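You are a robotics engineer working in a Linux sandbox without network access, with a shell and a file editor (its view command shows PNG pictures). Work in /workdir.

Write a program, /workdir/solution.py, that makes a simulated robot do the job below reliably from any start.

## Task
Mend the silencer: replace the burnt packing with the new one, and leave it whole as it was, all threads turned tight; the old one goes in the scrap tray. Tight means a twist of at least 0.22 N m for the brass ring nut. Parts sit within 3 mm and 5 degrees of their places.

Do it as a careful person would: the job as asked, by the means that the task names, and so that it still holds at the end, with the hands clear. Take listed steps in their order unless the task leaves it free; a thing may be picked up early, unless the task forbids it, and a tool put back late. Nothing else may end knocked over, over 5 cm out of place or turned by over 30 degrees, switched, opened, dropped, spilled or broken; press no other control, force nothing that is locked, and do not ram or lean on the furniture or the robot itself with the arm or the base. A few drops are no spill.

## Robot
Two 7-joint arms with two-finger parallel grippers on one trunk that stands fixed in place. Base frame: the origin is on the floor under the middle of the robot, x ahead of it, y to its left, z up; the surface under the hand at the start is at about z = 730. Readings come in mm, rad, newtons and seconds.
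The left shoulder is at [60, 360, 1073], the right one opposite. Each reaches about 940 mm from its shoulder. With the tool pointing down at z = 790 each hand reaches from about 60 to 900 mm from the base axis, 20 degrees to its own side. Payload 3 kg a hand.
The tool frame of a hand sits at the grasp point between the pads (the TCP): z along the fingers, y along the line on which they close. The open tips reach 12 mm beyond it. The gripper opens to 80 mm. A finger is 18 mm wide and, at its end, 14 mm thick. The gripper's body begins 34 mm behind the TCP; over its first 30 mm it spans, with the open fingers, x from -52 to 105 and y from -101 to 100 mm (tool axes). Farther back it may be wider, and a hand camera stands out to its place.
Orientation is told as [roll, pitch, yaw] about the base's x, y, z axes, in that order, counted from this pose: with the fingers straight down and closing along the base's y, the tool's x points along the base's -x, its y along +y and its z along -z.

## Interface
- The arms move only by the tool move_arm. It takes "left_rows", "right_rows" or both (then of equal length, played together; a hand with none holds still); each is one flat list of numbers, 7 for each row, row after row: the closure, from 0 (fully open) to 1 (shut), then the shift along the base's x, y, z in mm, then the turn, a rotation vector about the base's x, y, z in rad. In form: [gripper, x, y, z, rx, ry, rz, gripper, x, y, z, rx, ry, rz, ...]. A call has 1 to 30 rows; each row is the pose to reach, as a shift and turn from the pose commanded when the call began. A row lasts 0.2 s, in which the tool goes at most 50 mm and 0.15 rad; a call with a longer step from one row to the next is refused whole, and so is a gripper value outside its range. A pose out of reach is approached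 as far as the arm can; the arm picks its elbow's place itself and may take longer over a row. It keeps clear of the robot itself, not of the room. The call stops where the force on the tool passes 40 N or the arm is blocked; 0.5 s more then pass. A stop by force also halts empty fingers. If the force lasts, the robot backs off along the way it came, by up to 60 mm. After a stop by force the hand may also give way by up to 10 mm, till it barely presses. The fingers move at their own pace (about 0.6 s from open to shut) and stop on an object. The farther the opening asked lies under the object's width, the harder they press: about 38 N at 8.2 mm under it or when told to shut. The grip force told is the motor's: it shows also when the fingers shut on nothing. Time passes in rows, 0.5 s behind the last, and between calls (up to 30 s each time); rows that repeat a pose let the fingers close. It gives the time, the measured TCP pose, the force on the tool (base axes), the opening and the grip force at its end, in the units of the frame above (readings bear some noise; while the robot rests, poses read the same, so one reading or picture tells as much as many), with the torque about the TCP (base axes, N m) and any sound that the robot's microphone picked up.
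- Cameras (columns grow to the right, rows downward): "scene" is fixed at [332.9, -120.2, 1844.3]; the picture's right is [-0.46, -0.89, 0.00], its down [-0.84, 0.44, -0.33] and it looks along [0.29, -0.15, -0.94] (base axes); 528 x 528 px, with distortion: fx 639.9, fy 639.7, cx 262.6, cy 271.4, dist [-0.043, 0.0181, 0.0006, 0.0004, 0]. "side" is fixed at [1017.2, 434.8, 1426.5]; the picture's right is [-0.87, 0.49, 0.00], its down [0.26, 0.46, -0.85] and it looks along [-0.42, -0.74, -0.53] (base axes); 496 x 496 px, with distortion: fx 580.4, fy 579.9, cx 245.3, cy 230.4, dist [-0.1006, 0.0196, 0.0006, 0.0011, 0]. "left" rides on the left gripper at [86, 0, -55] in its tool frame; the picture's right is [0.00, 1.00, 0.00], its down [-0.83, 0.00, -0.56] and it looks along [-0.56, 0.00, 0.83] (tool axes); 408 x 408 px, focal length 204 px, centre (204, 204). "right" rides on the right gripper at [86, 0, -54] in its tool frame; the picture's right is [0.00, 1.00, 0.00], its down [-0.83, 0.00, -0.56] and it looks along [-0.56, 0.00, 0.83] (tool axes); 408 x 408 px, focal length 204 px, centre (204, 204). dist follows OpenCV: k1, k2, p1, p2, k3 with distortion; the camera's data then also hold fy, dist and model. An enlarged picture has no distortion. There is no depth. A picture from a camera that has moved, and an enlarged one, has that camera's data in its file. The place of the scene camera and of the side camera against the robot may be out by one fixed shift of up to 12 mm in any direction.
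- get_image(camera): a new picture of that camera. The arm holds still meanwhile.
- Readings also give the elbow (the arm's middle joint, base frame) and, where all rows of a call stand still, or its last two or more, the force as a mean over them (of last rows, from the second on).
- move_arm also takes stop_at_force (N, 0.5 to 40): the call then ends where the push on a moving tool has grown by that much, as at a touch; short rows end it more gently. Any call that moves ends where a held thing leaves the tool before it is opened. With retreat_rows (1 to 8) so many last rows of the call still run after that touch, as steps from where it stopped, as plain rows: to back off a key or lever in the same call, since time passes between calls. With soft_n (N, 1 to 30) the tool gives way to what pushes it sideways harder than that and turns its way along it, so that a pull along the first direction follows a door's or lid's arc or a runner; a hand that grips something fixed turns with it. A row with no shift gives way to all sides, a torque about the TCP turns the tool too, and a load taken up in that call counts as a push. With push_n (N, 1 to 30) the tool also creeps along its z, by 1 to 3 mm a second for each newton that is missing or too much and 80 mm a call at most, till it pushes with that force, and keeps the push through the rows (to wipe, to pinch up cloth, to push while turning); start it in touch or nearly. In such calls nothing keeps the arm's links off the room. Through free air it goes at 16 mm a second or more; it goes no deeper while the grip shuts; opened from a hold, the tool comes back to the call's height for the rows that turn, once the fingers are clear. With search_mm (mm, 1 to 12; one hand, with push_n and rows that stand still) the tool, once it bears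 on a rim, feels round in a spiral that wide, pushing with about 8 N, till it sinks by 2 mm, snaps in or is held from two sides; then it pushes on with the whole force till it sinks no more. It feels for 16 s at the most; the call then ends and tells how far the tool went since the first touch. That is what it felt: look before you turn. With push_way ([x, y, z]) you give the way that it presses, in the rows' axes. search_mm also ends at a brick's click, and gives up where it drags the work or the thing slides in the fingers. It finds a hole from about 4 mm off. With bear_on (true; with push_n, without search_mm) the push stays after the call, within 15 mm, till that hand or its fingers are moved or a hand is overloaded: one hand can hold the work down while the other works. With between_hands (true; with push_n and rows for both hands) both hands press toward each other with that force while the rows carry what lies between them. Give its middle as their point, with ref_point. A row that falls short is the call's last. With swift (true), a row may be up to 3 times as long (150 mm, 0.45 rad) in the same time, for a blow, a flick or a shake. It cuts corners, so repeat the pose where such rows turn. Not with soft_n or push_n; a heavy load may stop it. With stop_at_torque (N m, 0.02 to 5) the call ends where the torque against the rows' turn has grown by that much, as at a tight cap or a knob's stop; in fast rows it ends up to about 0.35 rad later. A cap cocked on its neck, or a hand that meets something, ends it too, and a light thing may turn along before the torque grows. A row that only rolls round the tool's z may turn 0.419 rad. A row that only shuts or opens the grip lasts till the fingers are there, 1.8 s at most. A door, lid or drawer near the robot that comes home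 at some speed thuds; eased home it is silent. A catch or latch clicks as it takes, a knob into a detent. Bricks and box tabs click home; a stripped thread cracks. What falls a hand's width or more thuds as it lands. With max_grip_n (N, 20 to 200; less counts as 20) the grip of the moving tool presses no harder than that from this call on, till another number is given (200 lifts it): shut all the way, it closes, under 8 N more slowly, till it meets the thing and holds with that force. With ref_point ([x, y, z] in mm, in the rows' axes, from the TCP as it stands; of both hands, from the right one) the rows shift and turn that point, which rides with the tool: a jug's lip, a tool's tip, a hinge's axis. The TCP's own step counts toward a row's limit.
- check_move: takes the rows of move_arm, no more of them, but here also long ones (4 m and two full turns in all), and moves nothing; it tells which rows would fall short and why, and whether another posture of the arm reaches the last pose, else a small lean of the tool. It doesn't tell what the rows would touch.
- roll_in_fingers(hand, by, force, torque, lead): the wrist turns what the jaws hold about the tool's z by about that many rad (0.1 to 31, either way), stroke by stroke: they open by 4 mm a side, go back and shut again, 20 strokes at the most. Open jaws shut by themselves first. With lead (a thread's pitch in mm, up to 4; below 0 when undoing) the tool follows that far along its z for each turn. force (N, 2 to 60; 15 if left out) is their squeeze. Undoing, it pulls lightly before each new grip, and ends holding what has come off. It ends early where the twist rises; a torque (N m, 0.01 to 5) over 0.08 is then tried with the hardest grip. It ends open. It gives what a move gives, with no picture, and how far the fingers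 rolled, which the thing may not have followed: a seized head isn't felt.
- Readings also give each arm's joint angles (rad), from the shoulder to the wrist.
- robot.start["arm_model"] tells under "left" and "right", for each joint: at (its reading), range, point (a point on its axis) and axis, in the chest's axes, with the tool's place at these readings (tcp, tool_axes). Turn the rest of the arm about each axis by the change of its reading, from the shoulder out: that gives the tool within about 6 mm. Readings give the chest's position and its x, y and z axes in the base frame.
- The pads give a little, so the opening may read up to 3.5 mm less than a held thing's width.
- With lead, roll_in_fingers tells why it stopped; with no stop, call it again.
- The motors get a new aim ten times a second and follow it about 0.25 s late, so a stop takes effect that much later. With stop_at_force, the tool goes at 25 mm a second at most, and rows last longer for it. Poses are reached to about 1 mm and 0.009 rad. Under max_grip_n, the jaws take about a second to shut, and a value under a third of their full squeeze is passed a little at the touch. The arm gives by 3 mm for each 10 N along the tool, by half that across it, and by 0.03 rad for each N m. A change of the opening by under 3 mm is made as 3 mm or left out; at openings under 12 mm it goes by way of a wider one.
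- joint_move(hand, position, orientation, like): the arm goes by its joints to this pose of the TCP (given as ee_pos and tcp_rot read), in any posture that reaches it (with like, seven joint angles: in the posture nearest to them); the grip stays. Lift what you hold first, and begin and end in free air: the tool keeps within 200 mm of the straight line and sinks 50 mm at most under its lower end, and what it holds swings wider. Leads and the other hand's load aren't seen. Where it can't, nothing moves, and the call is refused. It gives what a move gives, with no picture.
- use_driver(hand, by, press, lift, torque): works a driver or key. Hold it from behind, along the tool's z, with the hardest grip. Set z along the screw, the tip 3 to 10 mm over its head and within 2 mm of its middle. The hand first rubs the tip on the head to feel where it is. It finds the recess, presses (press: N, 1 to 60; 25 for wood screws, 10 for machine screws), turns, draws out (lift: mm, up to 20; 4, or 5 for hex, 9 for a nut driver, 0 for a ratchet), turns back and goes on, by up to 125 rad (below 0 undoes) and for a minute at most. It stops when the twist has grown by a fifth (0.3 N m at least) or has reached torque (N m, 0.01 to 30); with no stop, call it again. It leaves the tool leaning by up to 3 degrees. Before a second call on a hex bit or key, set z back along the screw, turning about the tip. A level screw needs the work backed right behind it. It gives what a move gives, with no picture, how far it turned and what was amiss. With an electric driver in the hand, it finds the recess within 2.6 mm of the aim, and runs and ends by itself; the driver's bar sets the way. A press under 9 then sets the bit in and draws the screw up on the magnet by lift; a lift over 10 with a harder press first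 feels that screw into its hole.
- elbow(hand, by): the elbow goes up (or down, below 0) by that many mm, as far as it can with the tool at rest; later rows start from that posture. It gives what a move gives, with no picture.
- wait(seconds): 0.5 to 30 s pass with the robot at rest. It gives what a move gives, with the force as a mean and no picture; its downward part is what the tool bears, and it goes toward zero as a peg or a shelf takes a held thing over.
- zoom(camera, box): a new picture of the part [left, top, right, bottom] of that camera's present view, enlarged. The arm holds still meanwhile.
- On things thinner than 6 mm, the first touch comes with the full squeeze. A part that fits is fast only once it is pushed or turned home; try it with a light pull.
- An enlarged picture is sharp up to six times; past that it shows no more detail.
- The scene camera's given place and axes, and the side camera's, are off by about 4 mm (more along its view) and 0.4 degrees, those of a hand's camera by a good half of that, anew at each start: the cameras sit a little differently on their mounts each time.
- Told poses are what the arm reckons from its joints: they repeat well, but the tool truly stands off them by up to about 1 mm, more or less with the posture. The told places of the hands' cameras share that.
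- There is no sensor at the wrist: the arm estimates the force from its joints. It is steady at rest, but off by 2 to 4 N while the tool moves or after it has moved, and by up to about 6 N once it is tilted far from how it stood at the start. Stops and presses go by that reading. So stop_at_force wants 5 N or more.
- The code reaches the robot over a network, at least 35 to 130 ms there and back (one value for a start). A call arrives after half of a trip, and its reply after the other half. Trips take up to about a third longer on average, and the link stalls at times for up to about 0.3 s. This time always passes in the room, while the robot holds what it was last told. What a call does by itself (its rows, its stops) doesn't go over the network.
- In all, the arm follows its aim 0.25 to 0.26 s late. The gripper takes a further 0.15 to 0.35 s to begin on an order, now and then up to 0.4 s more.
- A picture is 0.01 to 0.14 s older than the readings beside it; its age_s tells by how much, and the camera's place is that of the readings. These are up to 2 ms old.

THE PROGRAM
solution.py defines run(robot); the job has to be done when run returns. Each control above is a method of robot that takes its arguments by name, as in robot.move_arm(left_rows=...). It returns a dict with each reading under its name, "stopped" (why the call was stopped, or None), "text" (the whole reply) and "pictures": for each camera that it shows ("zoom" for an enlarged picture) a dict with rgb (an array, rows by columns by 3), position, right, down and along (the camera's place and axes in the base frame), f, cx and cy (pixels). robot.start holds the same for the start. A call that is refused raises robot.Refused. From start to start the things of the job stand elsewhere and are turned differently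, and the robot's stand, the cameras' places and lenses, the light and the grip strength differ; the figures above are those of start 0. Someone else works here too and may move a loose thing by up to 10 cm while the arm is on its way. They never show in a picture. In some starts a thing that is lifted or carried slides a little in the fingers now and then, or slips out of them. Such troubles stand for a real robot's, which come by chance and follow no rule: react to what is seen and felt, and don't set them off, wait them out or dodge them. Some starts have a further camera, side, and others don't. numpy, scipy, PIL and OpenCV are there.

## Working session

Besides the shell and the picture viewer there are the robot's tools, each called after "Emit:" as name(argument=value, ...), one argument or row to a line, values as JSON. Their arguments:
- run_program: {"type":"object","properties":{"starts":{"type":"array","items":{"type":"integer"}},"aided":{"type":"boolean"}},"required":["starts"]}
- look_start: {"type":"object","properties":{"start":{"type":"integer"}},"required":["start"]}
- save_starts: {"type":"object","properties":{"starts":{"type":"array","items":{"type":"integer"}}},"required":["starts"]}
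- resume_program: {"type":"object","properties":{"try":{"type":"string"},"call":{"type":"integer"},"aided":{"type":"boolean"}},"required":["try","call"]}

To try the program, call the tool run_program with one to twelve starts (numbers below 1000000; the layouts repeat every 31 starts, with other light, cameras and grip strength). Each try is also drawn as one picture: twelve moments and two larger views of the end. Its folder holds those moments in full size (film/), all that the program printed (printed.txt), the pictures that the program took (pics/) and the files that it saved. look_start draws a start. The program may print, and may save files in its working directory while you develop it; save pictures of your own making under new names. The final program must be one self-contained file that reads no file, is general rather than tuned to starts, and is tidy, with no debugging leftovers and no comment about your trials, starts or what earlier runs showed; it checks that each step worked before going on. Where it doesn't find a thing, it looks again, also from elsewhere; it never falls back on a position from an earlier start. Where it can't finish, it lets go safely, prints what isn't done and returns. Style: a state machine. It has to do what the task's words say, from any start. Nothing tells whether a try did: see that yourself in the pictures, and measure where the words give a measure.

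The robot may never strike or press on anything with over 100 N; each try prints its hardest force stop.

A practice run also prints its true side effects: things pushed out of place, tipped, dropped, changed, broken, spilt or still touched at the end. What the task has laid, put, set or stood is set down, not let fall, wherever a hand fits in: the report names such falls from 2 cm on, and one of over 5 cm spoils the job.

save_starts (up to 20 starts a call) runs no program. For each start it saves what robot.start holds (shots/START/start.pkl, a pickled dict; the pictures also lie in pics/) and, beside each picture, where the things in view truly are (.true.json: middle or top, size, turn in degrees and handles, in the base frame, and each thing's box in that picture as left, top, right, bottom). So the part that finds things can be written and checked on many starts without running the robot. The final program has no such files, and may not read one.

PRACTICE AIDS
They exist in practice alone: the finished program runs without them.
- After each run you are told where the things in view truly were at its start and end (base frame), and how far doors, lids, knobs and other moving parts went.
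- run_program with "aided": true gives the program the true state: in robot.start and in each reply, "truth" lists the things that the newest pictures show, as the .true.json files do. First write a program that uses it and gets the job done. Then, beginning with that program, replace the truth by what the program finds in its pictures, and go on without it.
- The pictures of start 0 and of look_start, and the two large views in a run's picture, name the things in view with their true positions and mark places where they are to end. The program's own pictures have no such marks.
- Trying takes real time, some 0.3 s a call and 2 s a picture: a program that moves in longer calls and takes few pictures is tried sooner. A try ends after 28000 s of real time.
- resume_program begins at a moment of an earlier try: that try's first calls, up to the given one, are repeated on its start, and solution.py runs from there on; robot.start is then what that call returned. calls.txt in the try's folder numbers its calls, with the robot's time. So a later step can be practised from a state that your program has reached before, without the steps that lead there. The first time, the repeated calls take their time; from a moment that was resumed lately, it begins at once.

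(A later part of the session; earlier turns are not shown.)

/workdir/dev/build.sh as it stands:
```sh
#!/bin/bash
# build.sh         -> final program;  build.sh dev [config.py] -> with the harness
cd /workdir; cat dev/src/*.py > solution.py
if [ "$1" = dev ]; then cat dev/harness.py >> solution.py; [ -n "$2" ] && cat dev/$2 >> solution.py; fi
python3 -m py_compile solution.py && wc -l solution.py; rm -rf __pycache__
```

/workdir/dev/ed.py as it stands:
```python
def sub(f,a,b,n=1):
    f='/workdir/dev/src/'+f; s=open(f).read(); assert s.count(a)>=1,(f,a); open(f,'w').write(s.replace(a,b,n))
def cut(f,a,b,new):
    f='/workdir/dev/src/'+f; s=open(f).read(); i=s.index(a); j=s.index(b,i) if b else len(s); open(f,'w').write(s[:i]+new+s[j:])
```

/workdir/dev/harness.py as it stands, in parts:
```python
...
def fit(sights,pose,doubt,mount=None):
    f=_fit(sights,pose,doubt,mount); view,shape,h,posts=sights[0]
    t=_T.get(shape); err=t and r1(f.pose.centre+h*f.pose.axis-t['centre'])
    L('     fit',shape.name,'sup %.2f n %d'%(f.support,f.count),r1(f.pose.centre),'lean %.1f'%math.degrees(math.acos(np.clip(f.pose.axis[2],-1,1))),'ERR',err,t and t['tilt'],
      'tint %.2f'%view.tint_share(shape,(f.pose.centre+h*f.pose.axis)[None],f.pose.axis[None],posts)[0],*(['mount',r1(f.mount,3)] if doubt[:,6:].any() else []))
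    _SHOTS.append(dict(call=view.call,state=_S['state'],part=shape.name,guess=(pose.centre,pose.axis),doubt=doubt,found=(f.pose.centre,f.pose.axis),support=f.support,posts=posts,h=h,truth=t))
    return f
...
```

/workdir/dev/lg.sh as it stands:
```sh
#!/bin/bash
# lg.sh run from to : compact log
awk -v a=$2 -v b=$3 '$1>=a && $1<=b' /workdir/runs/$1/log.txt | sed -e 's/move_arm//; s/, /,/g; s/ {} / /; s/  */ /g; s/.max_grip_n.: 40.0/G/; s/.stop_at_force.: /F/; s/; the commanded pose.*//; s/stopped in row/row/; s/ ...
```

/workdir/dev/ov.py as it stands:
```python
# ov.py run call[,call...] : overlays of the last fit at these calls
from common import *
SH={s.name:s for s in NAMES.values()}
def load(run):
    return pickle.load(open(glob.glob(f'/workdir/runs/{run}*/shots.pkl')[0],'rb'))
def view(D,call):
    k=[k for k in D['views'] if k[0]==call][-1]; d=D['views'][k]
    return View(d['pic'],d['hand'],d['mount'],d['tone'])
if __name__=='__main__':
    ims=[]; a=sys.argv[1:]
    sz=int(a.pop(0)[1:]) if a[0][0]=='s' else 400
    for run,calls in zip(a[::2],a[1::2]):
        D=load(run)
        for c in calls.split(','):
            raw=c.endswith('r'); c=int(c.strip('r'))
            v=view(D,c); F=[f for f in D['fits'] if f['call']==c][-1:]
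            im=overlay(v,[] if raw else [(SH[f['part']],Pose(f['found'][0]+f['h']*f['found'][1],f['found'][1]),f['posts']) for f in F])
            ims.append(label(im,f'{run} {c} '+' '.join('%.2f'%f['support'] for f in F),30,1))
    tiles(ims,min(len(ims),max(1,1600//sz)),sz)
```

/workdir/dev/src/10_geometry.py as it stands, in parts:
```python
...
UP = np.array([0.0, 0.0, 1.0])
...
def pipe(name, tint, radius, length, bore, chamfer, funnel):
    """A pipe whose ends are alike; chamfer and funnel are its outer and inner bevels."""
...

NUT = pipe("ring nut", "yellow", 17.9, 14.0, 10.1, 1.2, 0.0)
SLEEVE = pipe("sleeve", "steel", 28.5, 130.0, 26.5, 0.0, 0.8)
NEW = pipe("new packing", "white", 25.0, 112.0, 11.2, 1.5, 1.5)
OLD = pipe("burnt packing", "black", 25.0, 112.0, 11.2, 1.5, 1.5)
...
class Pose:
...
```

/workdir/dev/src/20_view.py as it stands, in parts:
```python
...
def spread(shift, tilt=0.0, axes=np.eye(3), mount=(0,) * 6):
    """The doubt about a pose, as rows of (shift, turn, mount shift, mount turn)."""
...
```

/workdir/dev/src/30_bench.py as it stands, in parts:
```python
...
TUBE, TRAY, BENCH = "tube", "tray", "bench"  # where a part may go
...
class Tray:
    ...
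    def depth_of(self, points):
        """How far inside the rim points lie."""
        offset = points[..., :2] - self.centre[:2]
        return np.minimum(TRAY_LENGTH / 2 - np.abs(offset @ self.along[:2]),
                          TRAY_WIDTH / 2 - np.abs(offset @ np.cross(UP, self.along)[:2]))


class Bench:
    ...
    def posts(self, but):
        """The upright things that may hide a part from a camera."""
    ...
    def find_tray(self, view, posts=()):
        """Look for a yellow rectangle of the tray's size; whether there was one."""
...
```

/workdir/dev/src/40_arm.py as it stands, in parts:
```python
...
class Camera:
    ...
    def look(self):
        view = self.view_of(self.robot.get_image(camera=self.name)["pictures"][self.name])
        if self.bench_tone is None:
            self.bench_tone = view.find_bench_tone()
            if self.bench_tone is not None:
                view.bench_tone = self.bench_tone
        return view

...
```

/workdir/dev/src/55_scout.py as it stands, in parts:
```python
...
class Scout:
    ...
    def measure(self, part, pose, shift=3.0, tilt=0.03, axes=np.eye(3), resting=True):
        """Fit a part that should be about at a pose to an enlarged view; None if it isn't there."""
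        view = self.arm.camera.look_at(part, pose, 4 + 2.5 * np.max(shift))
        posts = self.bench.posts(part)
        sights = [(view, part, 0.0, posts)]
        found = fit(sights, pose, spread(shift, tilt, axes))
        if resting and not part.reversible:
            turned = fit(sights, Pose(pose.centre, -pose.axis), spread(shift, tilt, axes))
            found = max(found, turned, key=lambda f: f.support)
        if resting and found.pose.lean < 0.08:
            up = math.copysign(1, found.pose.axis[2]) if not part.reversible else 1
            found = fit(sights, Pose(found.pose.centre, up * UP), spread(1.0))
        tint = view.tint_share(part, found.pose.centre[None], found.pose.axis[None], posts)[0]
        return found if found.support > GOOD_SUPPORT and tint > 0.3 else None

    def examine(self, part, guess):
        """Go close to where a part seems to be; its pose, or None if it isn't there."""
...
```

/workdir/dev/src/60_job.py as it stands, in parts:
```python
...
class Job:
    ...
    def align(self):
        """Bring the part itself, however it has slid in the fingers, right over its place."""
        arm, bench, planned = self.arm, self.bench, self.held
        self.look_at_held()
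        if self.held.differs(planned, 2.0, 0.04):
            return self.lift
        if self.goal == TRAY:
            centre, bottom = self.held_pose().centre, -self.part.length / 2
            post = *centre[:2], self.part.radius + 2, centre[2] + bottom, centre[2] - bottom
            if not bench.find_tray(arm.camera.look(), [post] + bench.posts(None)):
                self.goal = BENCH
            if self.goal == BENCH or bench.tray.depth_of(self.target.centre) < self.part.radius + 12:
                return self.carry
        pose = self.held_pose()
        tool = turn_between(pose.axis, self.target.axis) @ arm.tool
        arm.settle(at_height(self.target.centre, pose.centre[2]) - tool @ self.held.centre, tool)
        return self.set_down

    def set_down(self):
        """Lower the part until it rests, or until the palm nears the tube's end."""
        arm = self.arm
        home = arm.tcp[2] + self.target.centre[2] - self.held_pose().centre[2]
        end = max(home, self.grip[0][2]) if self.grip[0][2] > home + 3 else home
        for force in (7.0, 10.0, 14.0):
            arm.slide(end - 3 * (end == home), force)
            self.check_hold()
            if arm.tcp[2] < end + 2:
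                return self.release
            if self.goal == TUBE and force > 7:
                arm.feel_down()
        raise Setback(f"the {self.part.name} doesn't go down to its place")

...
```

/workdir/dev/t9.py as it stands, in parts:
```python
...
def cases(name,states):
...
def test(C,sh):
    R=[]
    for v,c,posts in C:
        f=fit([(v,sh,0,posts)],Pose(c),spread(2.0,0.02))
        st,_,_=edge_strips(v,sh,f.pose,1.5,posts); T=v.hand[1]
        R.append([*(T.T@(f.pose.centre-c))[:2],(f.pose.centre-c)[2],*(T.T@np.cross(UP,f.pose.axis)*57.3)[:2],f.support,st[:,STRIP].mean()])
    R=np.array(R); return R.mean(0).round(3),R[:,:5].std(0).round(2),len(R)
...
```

```bash
cd /workdir/dev; cat common.py | head -60; cat > t10.py <<'E'
from t9 import *
np.set_printoptions(suppress=True,linewidth=200)
ST=('search','reach','release','inspect','lift','align')
for name,tint in(('new packing','white'),('burnt packing','black')):
  C=cases(name,ST)
  print(name,len(C))
  for r,b,ch,fu in((25,11.2,1.5,1.5),(25,11.5,1.0,1.5),(25,11.5,0.6,1.5),(25.3,11.5,1.0,1.5),(25.3,11.5,1.2,1.5),(25.5,11.5,1.5,1.5),(25.5,11.5,1.0,1.5),(25.3,11.8,1.0,1.5),(25.3,11.5,1.0,2.0),(25.3,12,1.0,1.0)):
    print(r,b,ch,fu,*test(C,pipe('n',tint,r,112,b,ch,fu)))
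E
python3 t10.py; cat /workdir/shots/0/pics/000_scene.true.json | head -c 1800
```

```text
import glob,pickle,json,sys,os,time
SRC=sorted(glob.glob('/workdir/dev/src/*.py'))
def source(upto='99'): return ''.join(open(f).read() for f in SRC if os.path.basename(f)[:2]<=upto)
exec(compile(source(),'solution','exec'),globals())
def overlay(view,items,k=2):
    im=cv2.resize(bgr(view),None,fx=k,fy=k,interpolation=cv2.INTER_CUBIC)
    for shape,pose,posts in items:
        P,px,n,sh=view.edges(shape,pose.centre[None],pose.axis[None],2.0,posts)
        for u in px[sh]: cv2.circle(im,(int(((u[0]+.5)*k-.5)*16),int(((u[1]+.5)*k-.5)*16)),16,(0,0,255),-1,cv2.LINE_AA,4)
    return im
def tiles(ims,cols,sz,out='/workdir/dev/t.png'):
    L=[]
    for im in ims:
        k=sz/max(im.shape[:2]); im=cv2.resize(im,None,fx=k,fy=k,interpolation=cv2.INTER_AREA)
        c=np.zeros((sz,sz,3),np.uint8); c[:im.shape[0],:im.shape[1]]=im[:sz,:sz]; L.append(c)
    while len(L)%cols: L.append(L[0]*0)
    cv2.imwrite(out,np.vstack([np.hstack(L[k:k+cols]) for k in range(0,len(L),cols)]))
def label(im,t,y=20,s=0.7):
    cv2.putText(im,t,(4,y),0,s,(0,0,0),4); cv2.putText(im,t,(4,y),0,s,(0,255,255),1); return im
NAMES={'brass ring nut':NUT,'blue end cap':CAP,'silencer sleeve':SLEEVE,'new packing':NEW,'burnt packing':OLD}
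def loadpic(path):
    d=json.load(open(path[:-4]+'.json')); d['rgb']=cv2.imread(path)[:,:,::-1].copy(); return d
class Plot:
    C={'orange':(0,140,255),'b':(255,0,0),'gray':(130,130,130),'m':(255,0,255),'k':(0,0,0),'y':(0,200,200),'g':(0,160,0),'r':(0,0,255)}
    def __init__(s,xr,yr,n=800,g=0.2):
        s.xr,s.yr,s.n=xr,yr,n; s.im=np.full((n,n,3),255,np.uint8)
        for x in np.arange(-4,4,g):
            u,v=s.px(x,x); cv2.line(s.im,(u,0),(u,n),(220,)*3); cv2.line(s.im,(0,v),(n,v),(220,)*3)
            cv2.putText(s.im,'%.1f'%x,(u,n-4),0,.4,(0,0,0)); cv2.putText(s.im,'%.1f'%x,(2,v),0,.4,(0,0,0))
    def px(s,x,y): return int((x-s.xr[0])/(s.xr[1]-s.xr[0])*s.n),int((s.yr[1]-y)/(s.yr[1]-s.yr[0])*s.n)
    def plot(s,X,Y,m='.',color='k',ms=1):
        for x,y in zip(X,Y): cv2.circle(s.im,s.px(x,y),0 if m==',' else 1 if m=='.' else 2,s.C[color],1)
def truths(s):
    out={}
    for f in glob.glob(f'/workdir/shots/{s}/pics/*.true.json'):
        d=json.load(open(f))
        for t in (d if isinstance(d,list) else d['things']):
            out[t['name']+('' if 'centre' in t else ' top')]=t
    return out
def start(s): return pickle.load(open(f'/workdir/shots/{s}/start.pkl','rb'))

def bgr(v):
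    l,rg,bg=np.moveaxis(v.tones,-1,0); g=l-(rg+bg)/2.7
    return np.clip(np.exp(np.dstack([g+bg/.9,g,g+rg/.9]))-13.5,0,255).astype(np.uint8)
new packing 18
25 11.2 1.5 1.5 [ 1.034  0.074  1.062 -0.105 -0.203  0.928  0.768] [0.54 0.26 0.66 0.13 0.22] 18
25 11.5 1.0 1.5 [ 0.589  0.077  0.418 -0.097 -0.062  0.91   0.761] [0.41 0.24 0.36 0.13 0.24] 18
25 11.5 0.6 1.5 [ 0.576  0.071  0.307 -0.08  -0.156  0.825  0.742] [0.51 0.24 0.5  0.14 0.39] 18
25.3 11.5 1.0 1.5 [-0.289  0.1   -0.525 -0.113  0.088  0.908  0.76 ] [0.48 0.27 0.47 0.12 0.21] 18
25.3 11.5 1.2 1.5 [-0.115  0.081 -0.334 -0.115  0.024  0.928  0.771] [0.47 0.26 0.36 0.12 0.16] 18
25.5 11.5 1.5 1.5 [-0.504  0.072 -0.673 -0.097  0.129  0.929  0.766] [0.52 0.26 0.47 0.13 0.24] 18
25.5 11.5 1.0 1.5 [-0.883  0.132 -1.166 -0.132  0.173  0.901  0.755] [0.61 0.32 0.76 0.13 0.23] 18
25.3 11.8 1.0 1.5 [-0.397  0.057 -0.683 -0.087  0.146  0.888  0.754] [0.52 0.24 0.5  0.15 0.24] 18
25.3 11.5 1.0 2.0 [-0.375  0.035 -0.653 -0.053  0.14   0.821  0.729] [0.5  0.26 0.39 0.2  0.26] 18
25.3 12 1.0 1.0 [-0.347  0.108 -0.65  -0.116  0.11   0.862  0.752] [0.5  0.28 0.46 0.12 0.23] 18
burnt packing 26
25 11.2 1.5 1.5 [ 0.527 -0.15   0.851 -0.053 -0.095  0.838  0.693] [0.48 0.29 0.55 0.17 0.3 ] 26
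25 11.5 1.0 1.5 [ 0.08  -0.092  0.108 -0.113  0.033  0.865  0.71 ] [0.39 0.3  0.45 0.12 0.25] 26
25 11.5 0.6 1.5 [ 0.039 -0.118 -0.019 -0.09  -0.041  0.776  0.697] [0.42 0.29 0.47 0.13 0.26] 26
25.3 11.5 1.0 1.5 [-0.812 -0.114 -1.056 -0.09   0.179  0.865  0.706] [0.41 0.3  0.4  0.14 0.31] 26
25.3 11.5 1.2 1.5 [-0.642 -0.109 -0.778 -0.096  0.122  0.877  0.714] [0.39 0.3  0.33 0.13 0.25] 26
25.5 11.5 1.5 1.5 [-1.053 -0.108 -1.208 -0.088  0.108  0.853  0.697] [0.42 0.31 0.57 0.14 0.22] 26
25.5 11.5 1.0 1.5 [-1.426 -0.22  -1.796 -0.018  0.17   0.838  0.695] [0.49 0.46 0.72 0.23 0.4 ] 26
25.3 11.8 1.0 1.5 [-0.99  -0.073 -1.223 -0.138  0.125  0.853  0.703] [0.43 0.36 0.45 0.13 0.17] 26
25.3 11.5 1.0 2.0 [-0.87  -0.136 -1.139 -0.086  0.253  0.76   0.67 ] [0.41 0.33 0.4  0.18 0.37] 26
25.3 12 1.0 1.0 [-0.932 -0.097 -1.166 -0.109  0.061  0.818  0.694] [0.45 0.32 0.43 0.11 0.18] 26
{"time_s": 0.0, "things": [{"name": "new packing", "centre": [776.0, -177.0, 786.0], "size": [50.0, 50.0, 112.0], "yaw": -21.0, "tilt": 0, "foot_top_z": [730.0, 842.0], "box": [157, 219, 193, 268]}, {"name": "silencer sleeve", "centre": [760.0, -255.0, 832.0], "size": [57.0, 57.0, 130.0], "yaw": -90.0, "tilt": 0, "foot_top_z": [767.0, 897.0], "box": [198, 205, 236, 251]}, {"name": "blue end cap", "centre": [760.0, -255.0, 900.0], "size": [57.0, 57.0, 22.0], "yaw": -90.0, "tilt": 0, "foot_top_z": [889.0, 911.0], "box": [197, 188, 232, 222]}, {"name": "brass ring nut", "centre": [760.0, -255.0, 918.0], "size": [36.0, 36.0, 14.0], "yaw": -90.0, "tilt": 0, "foot_top_z": [911.0, 925.0], "box": [202, 188, 226, 212]}, {"name": "scrap tray", "top": [605.0, -138.0, 734.0], "size": [100.0, 150.0], "yaw": -90.0}, {"name": "large white bulb", "centre": [580.0, 133.0, 757.0], "size": [25.0, 25.0, 46.0], "yaw": -90.0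, "tilt": 0, "foot_top_z": [734.0, 780.0], "box": [48, 420, 66, 435]}, {"name": "small orange bulb", "centre": [580.0, 85.0, 754.0], "size": [19.0, 19.0, 40.0], "yaw": -90.0, "tilt": 0, "foot_top_z": [734.0, 774.0], "box": [78, 408, 92, 420]}, {"name": "small orange bulb", "centre": [580.0, 37.0, 754.0], "size": [19.0, 19.0, 40.0], "yaw": -90.0, "tilt": 0, "foot_top_z": [734.0, 774.0], "box": [105, 395, 118, 407]}, {"name": "wide red lens", "centre": [695.0, 0.0, 757.0], "size": [92.0, 58.0, 54.0], "yaw": -90.0, "tilt": 0, "foot_top_z": [730.0, 783.0], "box": [75, 307, 135, 358]}, {"name": "round orange lens", "centre": [605.0, 250.0, 754.0], "size": [54.0, 54.0, 48.0], "yaw": -90.0, "tilt": 0, "foot_top_z": [730.0, 777.0], "box": [-10, 431, 10, 465]}, {"name": "red reflector button", "centre": [660.0, 93.0, 737.0], "size": [36.0, 36.0, 13.0], "yaw": -90.0, "tilt": 0, "fo
```

```bash
cd /workdir/dev; cat > e10.py <<'E'
from ed import *
sub('10_geometry.py','NUT = pipe("ring nut", "yellow", 17.9, 14.0, 10.1, 1.2, 0.0)','NUT = pipe("ring nut", "yellow", 17.9, 14.0, 10.2, 1.0, 0.0)')
sub('10_geometry.py','25.0, 112.0, 11.2, 1.5, 1.5','25.1, 112.0, 11.5, 1.1, 1.5',2)
sub('55_scout.py','''        if resting and found.pose.lean < 0.08:
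            up = math.copysign(1, found.pose.axis[2]) if not part.reversible else 1
            found = fit(sights, Pose(found.pose.centre, up * UP), spread(1.0))
''','''        if resting and found.pose.lean < 0.08:
            up = math.copysign(1, found.pose.axis[2]) if not part.reversible else 1
            found = fit(sights, Pose(found.pose.centre, up * UP), spread(1.0))
        elif not resting and found.pose.axis @ pose.axis > math.cos(0.05):
            unturned = fit(sights, Pose(found.pose.centre, pose.axis), spread(1.0))
            found = unturned if unturned.support > found.support - 0.05 else found
''')
sub('60_job.py','''            if not bench.find_tray(arm.camera.look(), [post] + bench.posts(None)):
                self.goal = BENCH
            if self.goal == BENCH or bench.tray.depth_of(self.target.centre) < self.part.radius + 12:
''','''            bench.find_tray(arm.camera.look(), [post] + bench.posts(None))
            if bench.tray.depth_of(self.target.centre) < self.part.radius + 12:
''')
sub('60_job.py','if arm.tcp[2] < end + 2:','if arm.tcp[2] < end + 3.5:')
E
python3 e10.py; ./build.sh dev
```

```text
1718 solution.py
```

Emit:
run_program(
  starts=[1,2,3,4,6,7,8,10],
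  aided=true,
)

```text
start 1: the program ran to its end; ended at 631 s after 215 calls; force stops 1, the hardest at 40 N; side effects: none; picture: runs/018_start1/film.png
truly, at the start (base frame, mm): new packing middle [814.0, -415.0, 786.0], turned 57.0 degrees; silencer sleeve middle [760.0, -305.0, 832.0], turned -90.0 degrees; blue end cap middle [760.0, -305.0, 900.0], turned -90.0 degrees; brass ring nut middle [760.0, -305.0, 918.0], turned -90.0 degrees; scrap tray top [618.0, -185.0, 734.0], turned -86.0 degrees
truly, at the end (base frame, mm): new packing middle [760.0, -305.0, 831.0], turned 71.0 degrees; silencer sleeve middle [760.0, -305.0, 832.0], turned -84.0 degrees; blue end cap middle [760.0, -305.0, 900.0], turned -98.0 degrees; brass ring nut middle [760.0, -305.0, 918.0], turned -67.0 degrees; burnt packing middle [618.0, -185.0, 790.0], turned -166.0 degrees; scrap tray top [618.0, -185.0, 734.0], turned -86.0 degrees
52 set_down stopped in row 24 (right hand): the force on the tool passed its limit at 40 N (the readings are from after th
132 SLID new packing [-1.0, 1.0, 48.0] [0.0, 1.0, 62.0] at [ 760. -305.  831.] tilt 0 release
153 SLID silencer sleeve [12.0, 0.0, 55.0] [13.0, 0.0, 60.0] at [ 760. -305.  832.] tilt 0 release
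172 SLID blue end cap [1.0, 0.0, 2.0] [1.0, 0.0, 10.0] at [ 760. -305.  900.] tilt 0 release
The silencer is mended, its nut is tight, and the burnt packing is in the tray.
t 631.5 calls 215 cpu 43 setbacks 0

start 2: the program ran to its end; ended at 28 s after 24 calls; force stops 0; side effects: none; picture: runs/018_start2/film.png
truly, at the start (base frame, mm): new packing middle [755.0, 174.0, 786.0], turned -2.0 degrees; silencer sleeve middle [788.0, 286.0, 832.0], turned -45.0 degrees; blue end cap middle [788.0, 286.0, 900.0], turned -45.0 degrees; brass ring nut middle [788.0, 286.0, 918.0], turned -45.0 degrees; scrap tray top [608.0, 244.0, 734.0], turned -44.0 degrees; wide red lens middle [562.0, 421.0, 757.0], turned -45.0 degrees
truly, at the end (base frame, mm): new packing middle [755.0, 174.0, 786.0], turned -2.0 degrees; silencer sleeve middle [788.0, 286.0, 832.0], turned -45.0 degrees; blue end cap middle [788.0, 286.0, 900.0], turned -45.0 degrees; brass ring nut middle [788.0, 286.0, 918.0], turned -45.0 degrees; scrap tray top [608.0, 244.0, 734.0], turned -44.0 degrees; door middle [471.0, -541.0, 999.0], turned to 0.1 degrees (shut 0.0, open 100.0)
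truly, parts that move: door turns from 0 (shut) to 100 (open) degrees: 0.1 at the start, 0.1 to 0.1 on the way, 0.1 at the end
The silencer wasn't found.
Not done: the new packing isn't in the silencer.
Not done: the silencer isn't put together with the new packing.
Not done: the ring nut hasn't been turned tight.
Not done: the burnt packing isn't in the tray.
t 27.9 calls 24 cpu 3 setbacks 0

start 3: the program ran to its end; ended at 672 s after 239 calls; force stops 0; side effects: none; picture: runs/018_start3/film.png
truly, at the start (base frame, mm): new packing middle [722.0, -114.0, 786.0], turned -155.0 degrees; silencer sleeve middle [760.0, -255.0, 832.0], turned -90.0 degrees; blue end cap middle [760.0, -255.0, 900.0], turned -90.0 degrees; brass ring nut middle [760.0, -255.0, 918.0], turned -90.0 degrees; scrap tray top [623.0, -236.0, 734.0], turned -76.0 degrees; large white bulb middle [580.0, 133.0, 757.0], turned -90.0 degrees; small orange bulb middle [580.0, 85.0, 754.0], turned -90.0 degrees; small orange bulb middle [580.0, 37.0, 754.0], turned -90.0 degrees
truly, at the end (base frame, mm): new packing middle [760.0, -255.0, 831.0], turned -168.0 degrees; silencer sleeve middle [760.0, -255.0, 832.0], turned -90.0 degrees; blue end cap middle [760.0, -255.0, 900.0], turned -63.0 degrees; brass ring nut middle [760.0, -255.0, 918.0], turned -63.0 degrees; burnt packing middle [624.0, -237.0, 790.0], turned -101.0 degrees; scrap tray top [623.0, -236.0, 734.0], turned -76.0 degrees
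155 SLID new packing [-0.0, 1.0, 49.0] [-0.0, 1.0, 62.0] at [ 760. -255.  831.] tilt 0 release
176 SLID silencer sleeve [11.0, 1.0, 56.0] [12.0, 1.0, 61.0] at [ 760. -255.  832.] tilt 0 release
195 SLID blue end cap [1.0, 1.0, 3.0] [1.0, 1.0, 12.0] at [ 760. -255.  900.] tilt 0 release
The silencer is mended, its nut is tight, and the burnt packing is in the tray.
t 671.6 calls 239 cpu 47 setbacks 0

start 4: the program ran to its end; ended at 653 s after 239 calls; force stops 0; side effects: none; picture: runs/018_start4/film.png
truly, at the start (base frame, mm): new packing middle [659.0, 411.0, 786.0], turned -90.0 degrees; silencer sleeve middle [753.0, 322.0, 832.0], turned -45.0 degrees; blue end cap middle [753.0, 322.0, 900.0], turned -45.0 degrees; brass ring nut middle [753.0, 322.0, 918.0], turned -45.0 degrees; scrap tray top [576.0, 295.0, 734.0], turned -40.0 degrees; wide red lens middle [527.0, 456.0, 757.0], turned -45.0 degrees; large white bulb middle [351.0, 469.0, 757.0], turned -45.0 degrees; small orange bulb middle [385.0, 435.0, 754.0], turned -45.0 degrees; round orange lens middle [357.0, 640.0, 754.0], turned -45.0 degrees; red reflector button middle [436.0, 497.0, 737.0], turned -45.0 degrees; small orange bulb middle [419.0, 401.0, 754.0], turned -45.0 degrees; chrome reflector bowl middle [392.0, 555.0, 741.0], turned -45.0 degrees; round orange lens middle [286.0, 569.0, 754.0], turned -45.0 degrees; black lamp housing middle [509.0, 601.0, 744.0], turned -45.0 degrees; bulb rack middle [385.0, 435.0, 737.0], turned -45.0 degrees
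truly, at the end (base frame, mm): new packing middle [753.0, 321.0, 831.0], turned -98.0 degrees; silencer sleeve middle [753.0, 322.0, 832.0], turned -36.0 degrees; blue end cap middle [753.0, 322.0, 900.0], turned -72.0 degrees; brass ring nut middle [753.0, 322.0, 918.0], turned 82.0 degrees; burnt packing middle [572.0, 298.0, 790.0], turned -50.0 degrees; scrap tray top [576.0, 295.0, 734.0], turned -40.0 degrees; door middle [435.0, -506.0, 999.0], turned to 0.1 degrees (shut 0.0, open 100.0)
truly, parts that move: door turns from 0 (shut) to 100 (open) degrees: 0.1 at the start, 0.1 to 0.1 on the way, 0.1 at the end
65 SLID blue end cap [4.0, 0.0, 11.0] [20.0, 0.0, 52.0] at [816. 182. 741.] tilt 0 set_down
set_down: the end cap slipped out of the fingers
134 SLID new packing [-1.0, -0.0, 50.0] [-1.0, -1.0, 63.0] at [753. 321. 831.] tilt 0 release
155 SLID silencer sleeve [-1.0, -0.0, 58.0] [-1.0, -0.0, 62.0] at [753. 322. 832.] tilt 0 release
170 carry ['heard: thud']
170 SLID blue end cap [1.0, 1.0, 5.0] [86.0, -67.0, 179.0] at [776. 180. 741.] tilt 0 carry
carry: the arm was stopped: stopped in row 11 (left hand): the held thing left the tool; the commanded pose is now the measured one
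197 SLID blue end cap [0.0, 0.0, 4.0] [3.0, 0.0, 12.0] at [753. 322. 900.] tilt 0 release
The silencer is mended, its nut is tight, and the burnt packing is in the tray.
t 653.2 calls 239 cpu 52 setbacks 2

start 6: the program ran to its end; ended at 643 s after 213 calls; force stops 0; side effects: none; picture: runs/018_start6/film.png
truly, at the start (base frame, mm): new packing middle [788.0, -134.0, 786.0], turned -128.0 degrees; silencer sleeve middle [760.0, -305.0, 832.0], turned -90.0 degrees; blue end cap middle [760.0, -305.0, 900.0], turned -90.0 degrees; brass ring nut middle [760.0, -305.0, 918.0], turned -90.0 degrees; scrap tray top [643.0, -186.0, 734.0], turned -94.0 degrees
truly, at the end (base frame, mm): new packing middle [760.0, -305.0, 831.0], turned -79.0 degrees; silencer sleeve middle [760.0, -305.0, 832.0], turned -82.0 degrees; blue end cap middle [760.0, -305.0, 900.0], turned -97.0 degrees; brass ring nut middle [760.0, -305.0, 918.0], turned -55.0 degrees; burnt packing middle [642.0, -185.0, 790.0], turned -152.0 degrees; scrap tray top [643.0, -186.0, 734.0], turned -94.0 degrees
43 SLID brass ring nut [-1.0, 1.0, 6.0] [1.0, -1.0, 6.0] at [ 675. -384.  804.] tilt 0 carry
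131 SLID new packing [12.0, -0.0, 48.0] [15.0, -0.0, 62.0] at [ 760. -305.  831.] tilt 0 release
152 SLID silencer sleeve [2.0, -1.0, 57.0] [2.0, -1.0, 61.0] at [ 760. -305.  832.] tilt 0 release
171 SLID blue end cap [0.0, -1.0, 2.0] [0.0, -1.0, 10.0] at [ 760. -305.  900.] tilt 0 release
The silencer is mended, its nut is tight, and the burnt packing is in the tray.
t 642.7 calls 213 cpu 43 setbacks 0

start 7: the program ran to its end; ended at 640 s after 217 calls; force stops 0; side effects: none; picture: runs/018_start7/film.png
truly, at the start (base frame, mm): new packing middle [857.0, -289.0, 786.0], turned -160.0 degrees; silencer sleeve middle [760.0, -255.0, 832.0], turned -90.0 degrees; blue end cap middle [760.0, -255.0, 900.0], turned -90.0 degrees; brass ring nut middle [760.0, -255.0, 918.0], turned -90.0 degrees; scrap tray top [630.0, -137.0, 734.0], turned -100.0 degrees; small orange bulb middle [580.0, 37.0, 754.0], turned -90.0 degrees; small orange bulb middle [580.0, 85.0, 754.0], turned -90.0 degrees; large white bulb middle [580.0, 133.0, 757.0], turned -90.0 degrees; wide red lens middle [695.0, 0.0, 757.0], turned -90.0 degrees; bulb rack middle [580.0, 85.0, 737.0], turned -90.0 degrees; red reflector button middle [660.0, 93.0, 737.0], turned -90.0 degrees; round orange lens middle [605.0, 250.0, 754.0], turned -90.0 degrees; chrome reflector bowl middle [670.0, 165.0, 741.0], turned -90.0 degrees
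truly, at the end (base frame, mm): new packing middle [759.0, -255.0, 831.0], turned -175.0 degrees; silencer sleeve middle [760.0, -255.0, 832.0], turned -87.0 degrees; blue end cap middle [760.0, -255.0, 900.0], turned -83.0 degrees; brass ring nut middle [760.0, -255.0, 918.0], turned -57.0 degrees; burnt packing middle [631.0, -138.0, 790.0], turned -168.0 degrees; scrap tray top [630.0, -137.0, 734.0], turned -100.0 degrees
86 SLID silencer sleeve [0.0, -0.0, 61.0] [0.0, 0.0, 86.0] at [ 637. -466.  795.] tilt 0 set_down
set_down: the sleeve slipped out of the fingers
135 SLID new packing [10.0, -0.0, 55.0] [12.0, -0.0, 63.0] at [ 759. -255.  831.] tilt 0 release
156 SLID silencer sleeve [-1.0, -0.0, 57.0] [-1.0, -0.0, 61.0] at [ 760. -255.  832.] tilt 0 release
175 SLID blue end cap [-2.0, -0.0, 2.0] [-1.0, -0.0, 10.0] at [ 760. -255.  900.] tilt 0 release
The silencer is mended, its nut is tight, and the burnt packing is in the tray.
t 640.4 calls 217 cpu 46 setbacks 1

start 8: the program ran to its end; ended at 891 s after 403 calls; force stops 0; side effects: none; picture: runs/018_start8/film.png
truly, at the start (base frame, mm): new packing middle [676.0, 468.0, 786.0], turned -33.0 degrees; silencer sleeve middle [753.0, 322.0, 832.0], turned -45.0 degrees; blue end cap middle [753.0, 322.0, 900.0], turned -45.0 degrees; brass ring nut middle [753.0, 322.0, 918.0], turned -45.0 degrees; scrap tray top [600.0, 281.0, 734.0], turned -60.0 degrees; large white bulb middle [351.0, 469.0, 757.0], turned -45.0 degrees; small orange bulb middle [385.0, 435.0, 754.0], turned -45.0 degrees; small orange bulb middle [419.0, 401.0, 754.0], turned -45.0 degrees; wide red lens middle [527.0, 456.0, 757.0], turned -45.0 degrees; bulb rack middle [385.0, 435.0, 737.0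], turned -45.0 degrees; red reflector button middle [436.0, 497.0, 737.0], turned -45.0 degrees; chrome reflector bowl middle [392.0, 555.0, 741.0], turned -45.0 degrees; round orange lens middle [286.0, 569.0, 754.0], turned -45.0 degrees; round orange lens middle [357.0, 640.0, 754.0], turned -45.0 degrees; black lamp housing middle [509.0, 601.0, 744.0], turned -45.0 degrees; scrap tray middle [600.0, 281.0, 747.0], turned -60.0 degrees
truly, at the end (base frame, mm): new packing middle [752.0, 321.0, 831.0], turned -41.0 degrees; silencer sleeve middle [753.0, 322.0, 832.0], turned -40.0 degrees; blue end cap middle [753.0, 321.0, 900.0], turned -58.0 degrees; brass ring nut middle [733.0, 241.0, 737.0], turned 155.0 degrees; burnt packing middle [672.0, 445.0, 786.0], turned -6.0 degrees; scrap tray top [601.0, 281.0, 734.0], turned -60.0 degrees; door middle [435.0, -506.0, 999.0], turned to 0.1 degrees (shut 0.0, open 100.0)
truly, parts that move: door turns from 0 (shut) to 100 (open) degrees: 0.1 at the start, 0.1 to 0.1 on the way, 0.1 at the end
43 carry ['heard: thud']
43 SLID brass ring nut [1.0, -0.0, 6.0] [-3.0, 5.0, 161.0] at [733. 241. 737.] tilt 0 carry
carry: the arm was stopped: stopped in row 15 (left hand): the held thing left the tool; the commanded pose is now the measured one
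136 SLID new packing [0.0, -1.0, 49.0] [1.0, -2.0, 63.0] at [752. 321. 831.] tilt 0 release
158 SLID silencer sleeve [-1.0, -0.0, 57.0] [0.0, 1.0, 61.0] at [753. 322. 832.] tilt 0 release
178 SLID blue end cap [1.0, -0.0, 5.0] [2.0, -1.0, 12.0] at [753. 321. 900.] tilt 0 release
197 SLID burnt packing [-0.0, -0.0, 45.0] [-0.0, -0.0, 41.0] at [673. 446. 786.] tilt 0 release
315 SLID burnt packing [1.0, -1.0, 44.0] [-0.0, -0.0, 41.0] at [674. 445. 786.] tilt 0 release
398 SLID burnt packing [1.0, 0.0, 43.0] [1.0, -1.0, 41.0] at [672. 445. 786.] tilt 0 release
Not done: the silencer isn't put together with the new packing.
Not done: the ring nut hasn't been turned tight.
Not done: the burnt packing isn't in the tray.
t 891.0 calls 403 cpu 148 setbacks 1

start 10: the program ran to its end; ended at 693 s after 250 calls; force stops 0; side effects: none; picture: runs/018_start10/film.png
truly, at the start (base frame, mm): new packing middle [832.0, -103.0, 786.0], turned -126.0 degrees; silencer sleeve middle [760.0, -305.0, 832.0], turned -90.0 degrees; blue end cap middle [760.0, -305.0, 900.0], turned -90.0 degrees; brass ring nut middle [760.0, -305.0, 918.0], turned -90.0 degrees; scrap tray top [633.0, -192.0, 734.0], turned -83.0 degrees; large white bulb middle [580.0, 83.0, 757.0], turned -90.0 degrees; small orange bulb middle [580.0, 35.0, 754.0], turned -90.0 degrees; small orange bulb middle [580.0, -13.0, 754.0], turned -90.0 degrees; wide red lens middle [695.0, -50.0, 757.0], turned -90.0 degrees; round orange lens middle [605.0, 200.0, 754.0], turned -90.0 degrees; bulb rack middle [580.0, 35.0, 737.0], turned -90.0 degrees
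truly, at the end (base frame, mm): new packing middle [760.0, -305.0, 831.0], turned -140.0 degrees; silencer sleeve middle [760.0, -305.0, 832.0], turned -100.0 degrees; blue end cap middle [760.0, -305.0, 900.0], turned -82.0 degrees; brass ring nut middle [760.0, -305.0, 918.0], turned -68.0 degrees; burnt packing middle [631.0, -197.0, 790.0], turned -164.0 degrees; scrap tray top [633.0, -192.0, 734.0], turned -83.0 degrees
calibrate: the silencer isn't quite where it seemed to be
lift: the new packing doesn't show in the fingers
166 SLID new packing [26.0, -1.0, 50.0] [30.0, -1.0, 56.0] at [ 760. -305.  831.] tilt 0 release
187 SLID silencer sleeve [-1.0, 0.0, 58.0] [-2.0, -2.0, 62.0] at [ 760. -305.  832.] tilt 0 release
207 SLID blue end cap [-0.0, -0.0, 2.0] [-2.0, -1.0, 11.0] at [ 760. -305.  900.] tilt 0 release
The silencer is mended, its nut is tight, and the burnt packing is in the tray.
t 692.8 calls 250 cpu 47 setbacks 2
```

```bash
cd /workdir; dev/lg.sh 018_start2 0 30 170; echo; dev/lg.sh 018_start1 44 56 260; grep -n "^52 " runs/018_start1/log.txt | cut -c1-600; echo; dev/lg.sh 018_start10 8 42 200
```

```text
0 0s == survey None None
1 3s 10 [329.4,199.8,1180.3] [0.0,0.0,0.0] F [0.4,0.8,0.1] w 80.1 q7 0.278 el [-125.0,349.0,1342.0] 
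2 5s 11 [329.7,-200.3,1179.9] [-0.002,0.0,0.002] F [-1.2,-0.5,-0.6] w 80.1 q7 0.438 el [-101.0,-410.0,1353.0] 
5 7s 3 [329.9,-200.3,1179.9] [-0.002,0.0,0.002] F [-1.3,-0.5,-0.6] w 80.1 q7 0.438 el [-101.0,-410.0,1353.0] 
6 10s 12 [663.9,293.9,1079.5] [0.003,0.001,-0.11] F [1.1,0.0,-1.1] w 80.1 q7 0.03 el [196.0,355.0,1370.0] 
8 10s fit ring nut sup 0.24 n 297 [769.4,279.1,732.0] lean 0.0 ERR [-18.6,-6.9,2.0] 0 tint 0.10
9 13s 9 [449.8,200.2,1180.0] [0.0,0.005,-0.599] F [0.2,0.1,0.6] w 80.1 q7 -0.332 el [-10.0,337.0,1391.0] 
11 14s 3 [330.2,-200.1,1179.9] [-0.002,0.0,0.002] F [-0.8,-0.3,0.2] w 80.1 q7 0.438 el [-100.0,-410.0,1353.0] 
12 16s 8 [636.3,292.1,1079.5] [0.0,0.004,-0.119] F [0.5,-0.7,0.0] w 80.1 q7 0.016 el [171.0,353.0,1380.0] 
14 16s fit ring nut sup 0.28 n 224 [772.4,277.5,727.0] lean 0.0 ERR [-15.6,-8.5,-3.0] 0 tint 0.20
15 19s 8 [449.6,200.2,1179.6] [0.002,0.002,0.0] F [0.1,0.3,0.9] w 80.1 q7 0.257 el [-12.0,333.0,1390.0] 
17 21s 7 [450.3,200.0,1180.4] [0.003,0.002,0.6] F [-0.5,0.0,0.1] w 80.1 q7 0.808 el [-16.0,314.0,1387.0] 
19 24s 7 [450.5,-200.5,1179.7] [0.003,0.0,-0.6] F [-2.2,-2.2,-0.1] w 80.1 q7 0.909 el [-6.0,-354.0,1393.0] 
21 26s 7 [450.2,-200.3,1179.7] [-0.001,-0.004,0.003] F [-1.7,-1.4,0.4] w 80.1 q7 0.344 el [-1.0,-367.0,1394.0] 
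23 28s 7 [449.6,-199.9,1179.9] [-0.001,-0.002,0.597] F [-1.4,-1.8,-0.1] w 80.1 q7 -0.218 el [3.0,-379.0,1394.0] 
24 28s == give_up None None

44 200s 12 [624.2,-383.9,796.5] [-0.002,0.002,-0.031] F [1.9,2.3,-1.8] w 34.6 q7 -0.035 el [288.0,-364.0,1307.0] 
44 200s == align ring nut bench
45 200s fit ring nut sup 0.97 n 117 [623.7,-385.2,791.9] lean 0.1 ERR [0.7,-1.2,-0.1] 0 tint 1.00
45 200s fit ring nut sup 0.96 n 117 [623.3,-385.2,792.1] lean 0.2 ERR [0.3,-1.2,0.1] 0 tint 1.00
45 200s == lift ring nut bench
46 201s 3 {F25.0} [624.2,-383.9,796.5] [-0.002,0.002,-0.031] F [2.0,2.3,-2.0] w 34.6 q7 -0.035 el [288.0,-364.0,1307.0] 
47 201s fit ring nut sup 0.97 n 117 [623.7,-385.3,791.9] lean 0.1 ERR [0.7,-1.3,-0.1] 0 tint 1.00
47 201s fit ring nut sup 0.95 n 117 [623.3,-385.3,792.1] lean 0.2 ERR [0.3,-1.3,0.1] 0 tint 1.00
47 201s == carry ring nut bench
49 203s 3 [624.6,-380.6,796.7] [-0.002,0.002,-0.031] F [0.9,0.4,-1.6] w 34.6 q7 -0.028 el [288.0,-362.0,1307.0] 
49 203s == align ring nut bench
50 203s fit ring nut sup 0.98 n 116 [623.7,-381.7,791.8] lean 0.1 ERR [0.7,-1.7,-0.2] 0 tint 1.00
50 203s fit ring nut sup 0.95 n 117 [623.5,-381.7,792.0] lean 0.2 ERR [0.5,-1.7,-0.0] 0 tint 1.00
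51 204s 3 [625.0,-381.3,796.5] [-0.002,0.002,-0.031] F [-0.1,0.8,-2.4] w 34.6 q7 -0.03 el [288.0,-363.0,1307.0] 
51 204s == set_down ring nut bench
52 210s 26 {F7.0} [625.3,-381.8,742.3] [-0.002,0.002,-0.031] F [-0.4,-0.5,-1.0] w 34.6 q7 -0.037 el [317.0,-364.0,1274.0] row 24: the force on the tool passed its limit at 40 N (the readings are from after the stop)
52 210s !! set_down row 24: the force on the tool passed its limit at 40 N (the readings are from after th
52 210s == release ring nut bench
53 210s 1 {G} [625.2,-381.5,742.3] [-0.002,0.002,-0.031] F [-1.2,0.6,-0.2] w 57.4 q7 -0.035 el [317.0,-364.0,1274.0] 
54 213s 8 [625.5,-381.2,792.4] [-0.002,0.002,-0.031] F [2.1,1.8,-3.7] w 57.4 q7 -0.03 el [291.0,-363.0,1304.0] 
55 213s fit ring nut sup 0.87 n 171 [624.2,-383.1,737.0] lean 0.3 ERR [0.2,-1.1,0.0] 0 tint 1.00
55 213s fit ring nut sup 0.86 n 169 [624.1,-383.1,737.2] lean 0.0 ERR [0.1,-1.1,0.2] 0 tint 1.00
55 213s == decide ring nut bench
55 213s == reach end cap bench
78:52 210s    move_arm 26 {'stop_at_force': 7.0} [625.3, -381.8, 742.3] [-0.002, 0.002, -0.031] F [-0.4, -0.5, -1.0] w 34.6 q7 -0.037 el [317.0, -364.0, 1274.0] stopped in row 24 (right hand): the force on the tool passed its limit at 40 N (the readings are from after the stop); the commanded pose is now the measured one 
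79:52 210s !! set_down stopped in row 24 (right hand): the force on the tool passed its limit at 40 N (the readings are from after th
80:52 210s == release ring nut bench

8 9s fit ring nut sup 0.23 n 254 [753.0,-315.4,726.7] lean 0.0 ERR [-7.0,-10.4,-3.3] 0 tint 0.16
9 11s 3 [329.9,199.8,1179.9] [0.0,-0.002,0.0] F [-0.6,0.4,-0.6] w 80.0 q7 0.459 el [-97.0,418.0,1353.0] 
10 12s 3 [639.3,-318.5,1080.2] [0.0,-0.002,0.077] F [0.7,1.5,1.2] w 80.0 q7 0.002 el [171.0,-354.0,1380.0] 
12 12s fit ring nut sup 0.88 n 219 [763.4,-306.6,728.0] lean 0.0 ERR [3.4,-1.6,-2.0] 0 tint 0.80
12 12s == calibrate None None
13 17s 17 [762.8,-306.7,998.7] [0.002,0.002,1.976] F [0.8,0.1,0.9] w 80.0 q7 -1.81 el [297.0,-370.0,1297.0] 
15 24s 30 [763.4,-305.8,969.4] [0.002,-0.002,-1.826] F [1.0,0.8,2.9] w 80.0 q7 1.789 el [299.0,-305.0,1289.0] 
16 25s 2 [763.5,-305.8,969.5] [0.002,-0.002,-1.822] F [1.2,0.7,3.0] w 80.0 q7 1.785 el [299.0,-305.0,1289.0] 
18 28s 12 [713.3,-310.1,1034.4] [0.002,-0.003,-0.625] F [0.4,1.2,0.5] w 80.0 q7 0.661 el [245.0,-332.0,1341.0] 
20 30s 8 [762.8,-306.6,964.2] [0.0,0.0,0.075] F [0.9,-0.2,1.1] w 80.0 q7 -0.017 el [302.0,-336.0,1291.0] 
21 30s fit ring nut sup 0.85 n 1085 [760.2,-303.3,727.3] lean 0.0 ERR [0.2,1.7,-2.7] 0 tint 0.96 mount [2.849,3.112,-0.023,0.002,0.002,-0.003]
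22 32s 1 {G} [762.7,-306.6,964.2] [0.0,0.0,0.075] F [1.0,-0.1,1.1] w 0.0 q7 -0.016 el [302.0,-336.0,1291.0] 
23 34s 4 [760.5,-302.5,947.7] [0.0,0.0,0.075] F [0.4,0.6,2.2] w 0.0 q7 -0.01 el [304.0,-334.0,1288.0] 
24 37s 19 {F6.0} [760.5,-302.9,938.3] [0.0,0.0,0.075] F [0.0,1.6,2.0] w 0.0 q7 -0.012 el [307.0,-334.0,1285.0] row 12: TOUCH
25 39s 7 [760.0,-302.8,978.3] [0.0,0.0,0.075] F [0.7,0.9,-0.7] w 0.0 q7 -0.01 el [297.0,-335.0,1297.0] 
26 40s 1 {G} [760.0,-302.8,978.2] [0.0,0.0,0.075] F [0.8,0.9,-0.5] w 79.6 q7 -0.01 el [297.0,-335.0,1297.0] 
26 40s fit ring nut sup 0.34 n 1091 [757.6,-304.4,730.3] lean 0.0 ERR [-2.4,0.6,0.3] 0 tint 0.41 mount [1.32,0.303,-2.684,-0.002,-0.001,-0.003]
26 40s !! setback the silencer isn't quite where it seemed to be
26 40s == recover None None
27 43s 8 [759.6,-303.0,1079.5] [0.0,0.0,0.075] F [1.4,0.2,1.2] w 79.6 q7 -0.005 el [281.0,-338.0,1312.0] 
28 44s 1 {G} [759.6,-303.0,1079.3] [0.0,0.0,0.075] F [1.3,0.2,1.3] w 79.6 q7 -0.005 el [281.0,-338.0,1312.0] 
28 44s == survey None None
29 45s 3 [330.0,199.8,1179.8] [0.0,-0.002,0.0] F [-0.4,0.2,0.8] w 80.0 q7 0.459 el [-97.0,418.0,1353.0] 
30 48s 14 [329.7,-199.9,1179.6] [-0.002,-0.003,-0.004] F [0.4,1.2,0.1] w 79.6 q7 0.412 el [-107.0,-399.0,1351.0] 
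33 50s 3 [330.0,199.8,1179.8] [0.0,-0.002,0.0] F [0.1,-1.6,0.3] w 80.0 q7 0.459 el [-97.0,418.0,1353.0] 
34 53s 11 [642.6,-313.5,1079.9] [-0.004,0.0,0.084] F [-0.9,1.0,2.6] w 79.6 q7 -0.005 el [174.0,-349.0,1379.0] 
36 53s fit ring nut sup 0.90 n 217 [763.4,-306.5,727.9] lean 0.0 ERR [3.4,-1.5,-2.1] 0 tint 0.77
36 53s == calibrate None None
37 57s 17 [763.2,-306.5,998.4] [0.002,0.002,1.975] F [-0.7,0.8,1.1] w 79.6 q7 -1.85 el [296.0,-357.0,1298.0] 
39 64s 30 [763.3,-305.9,968.0] [-0.002,0.003,-1.827] F [1.9,0.0,3.4] w 79.6 q7 1.735 el [299.0,-289.0,1284.0] 
40 65s 2 [763.3,-306.0,968.3] [0.0,0.004,-1.824] F [1.8,0.0,3.4] w 79.6 q7 1.731 el [299.0,-289.0,1285.0] 
42 68s 12 [713.4,-310.4,1033.7] [0.002,-0.002,-0.623] F [-0.5,1.4,2.1] w 79.6 q7 0.623 el [245.0,-321.0,1339.0] 
```

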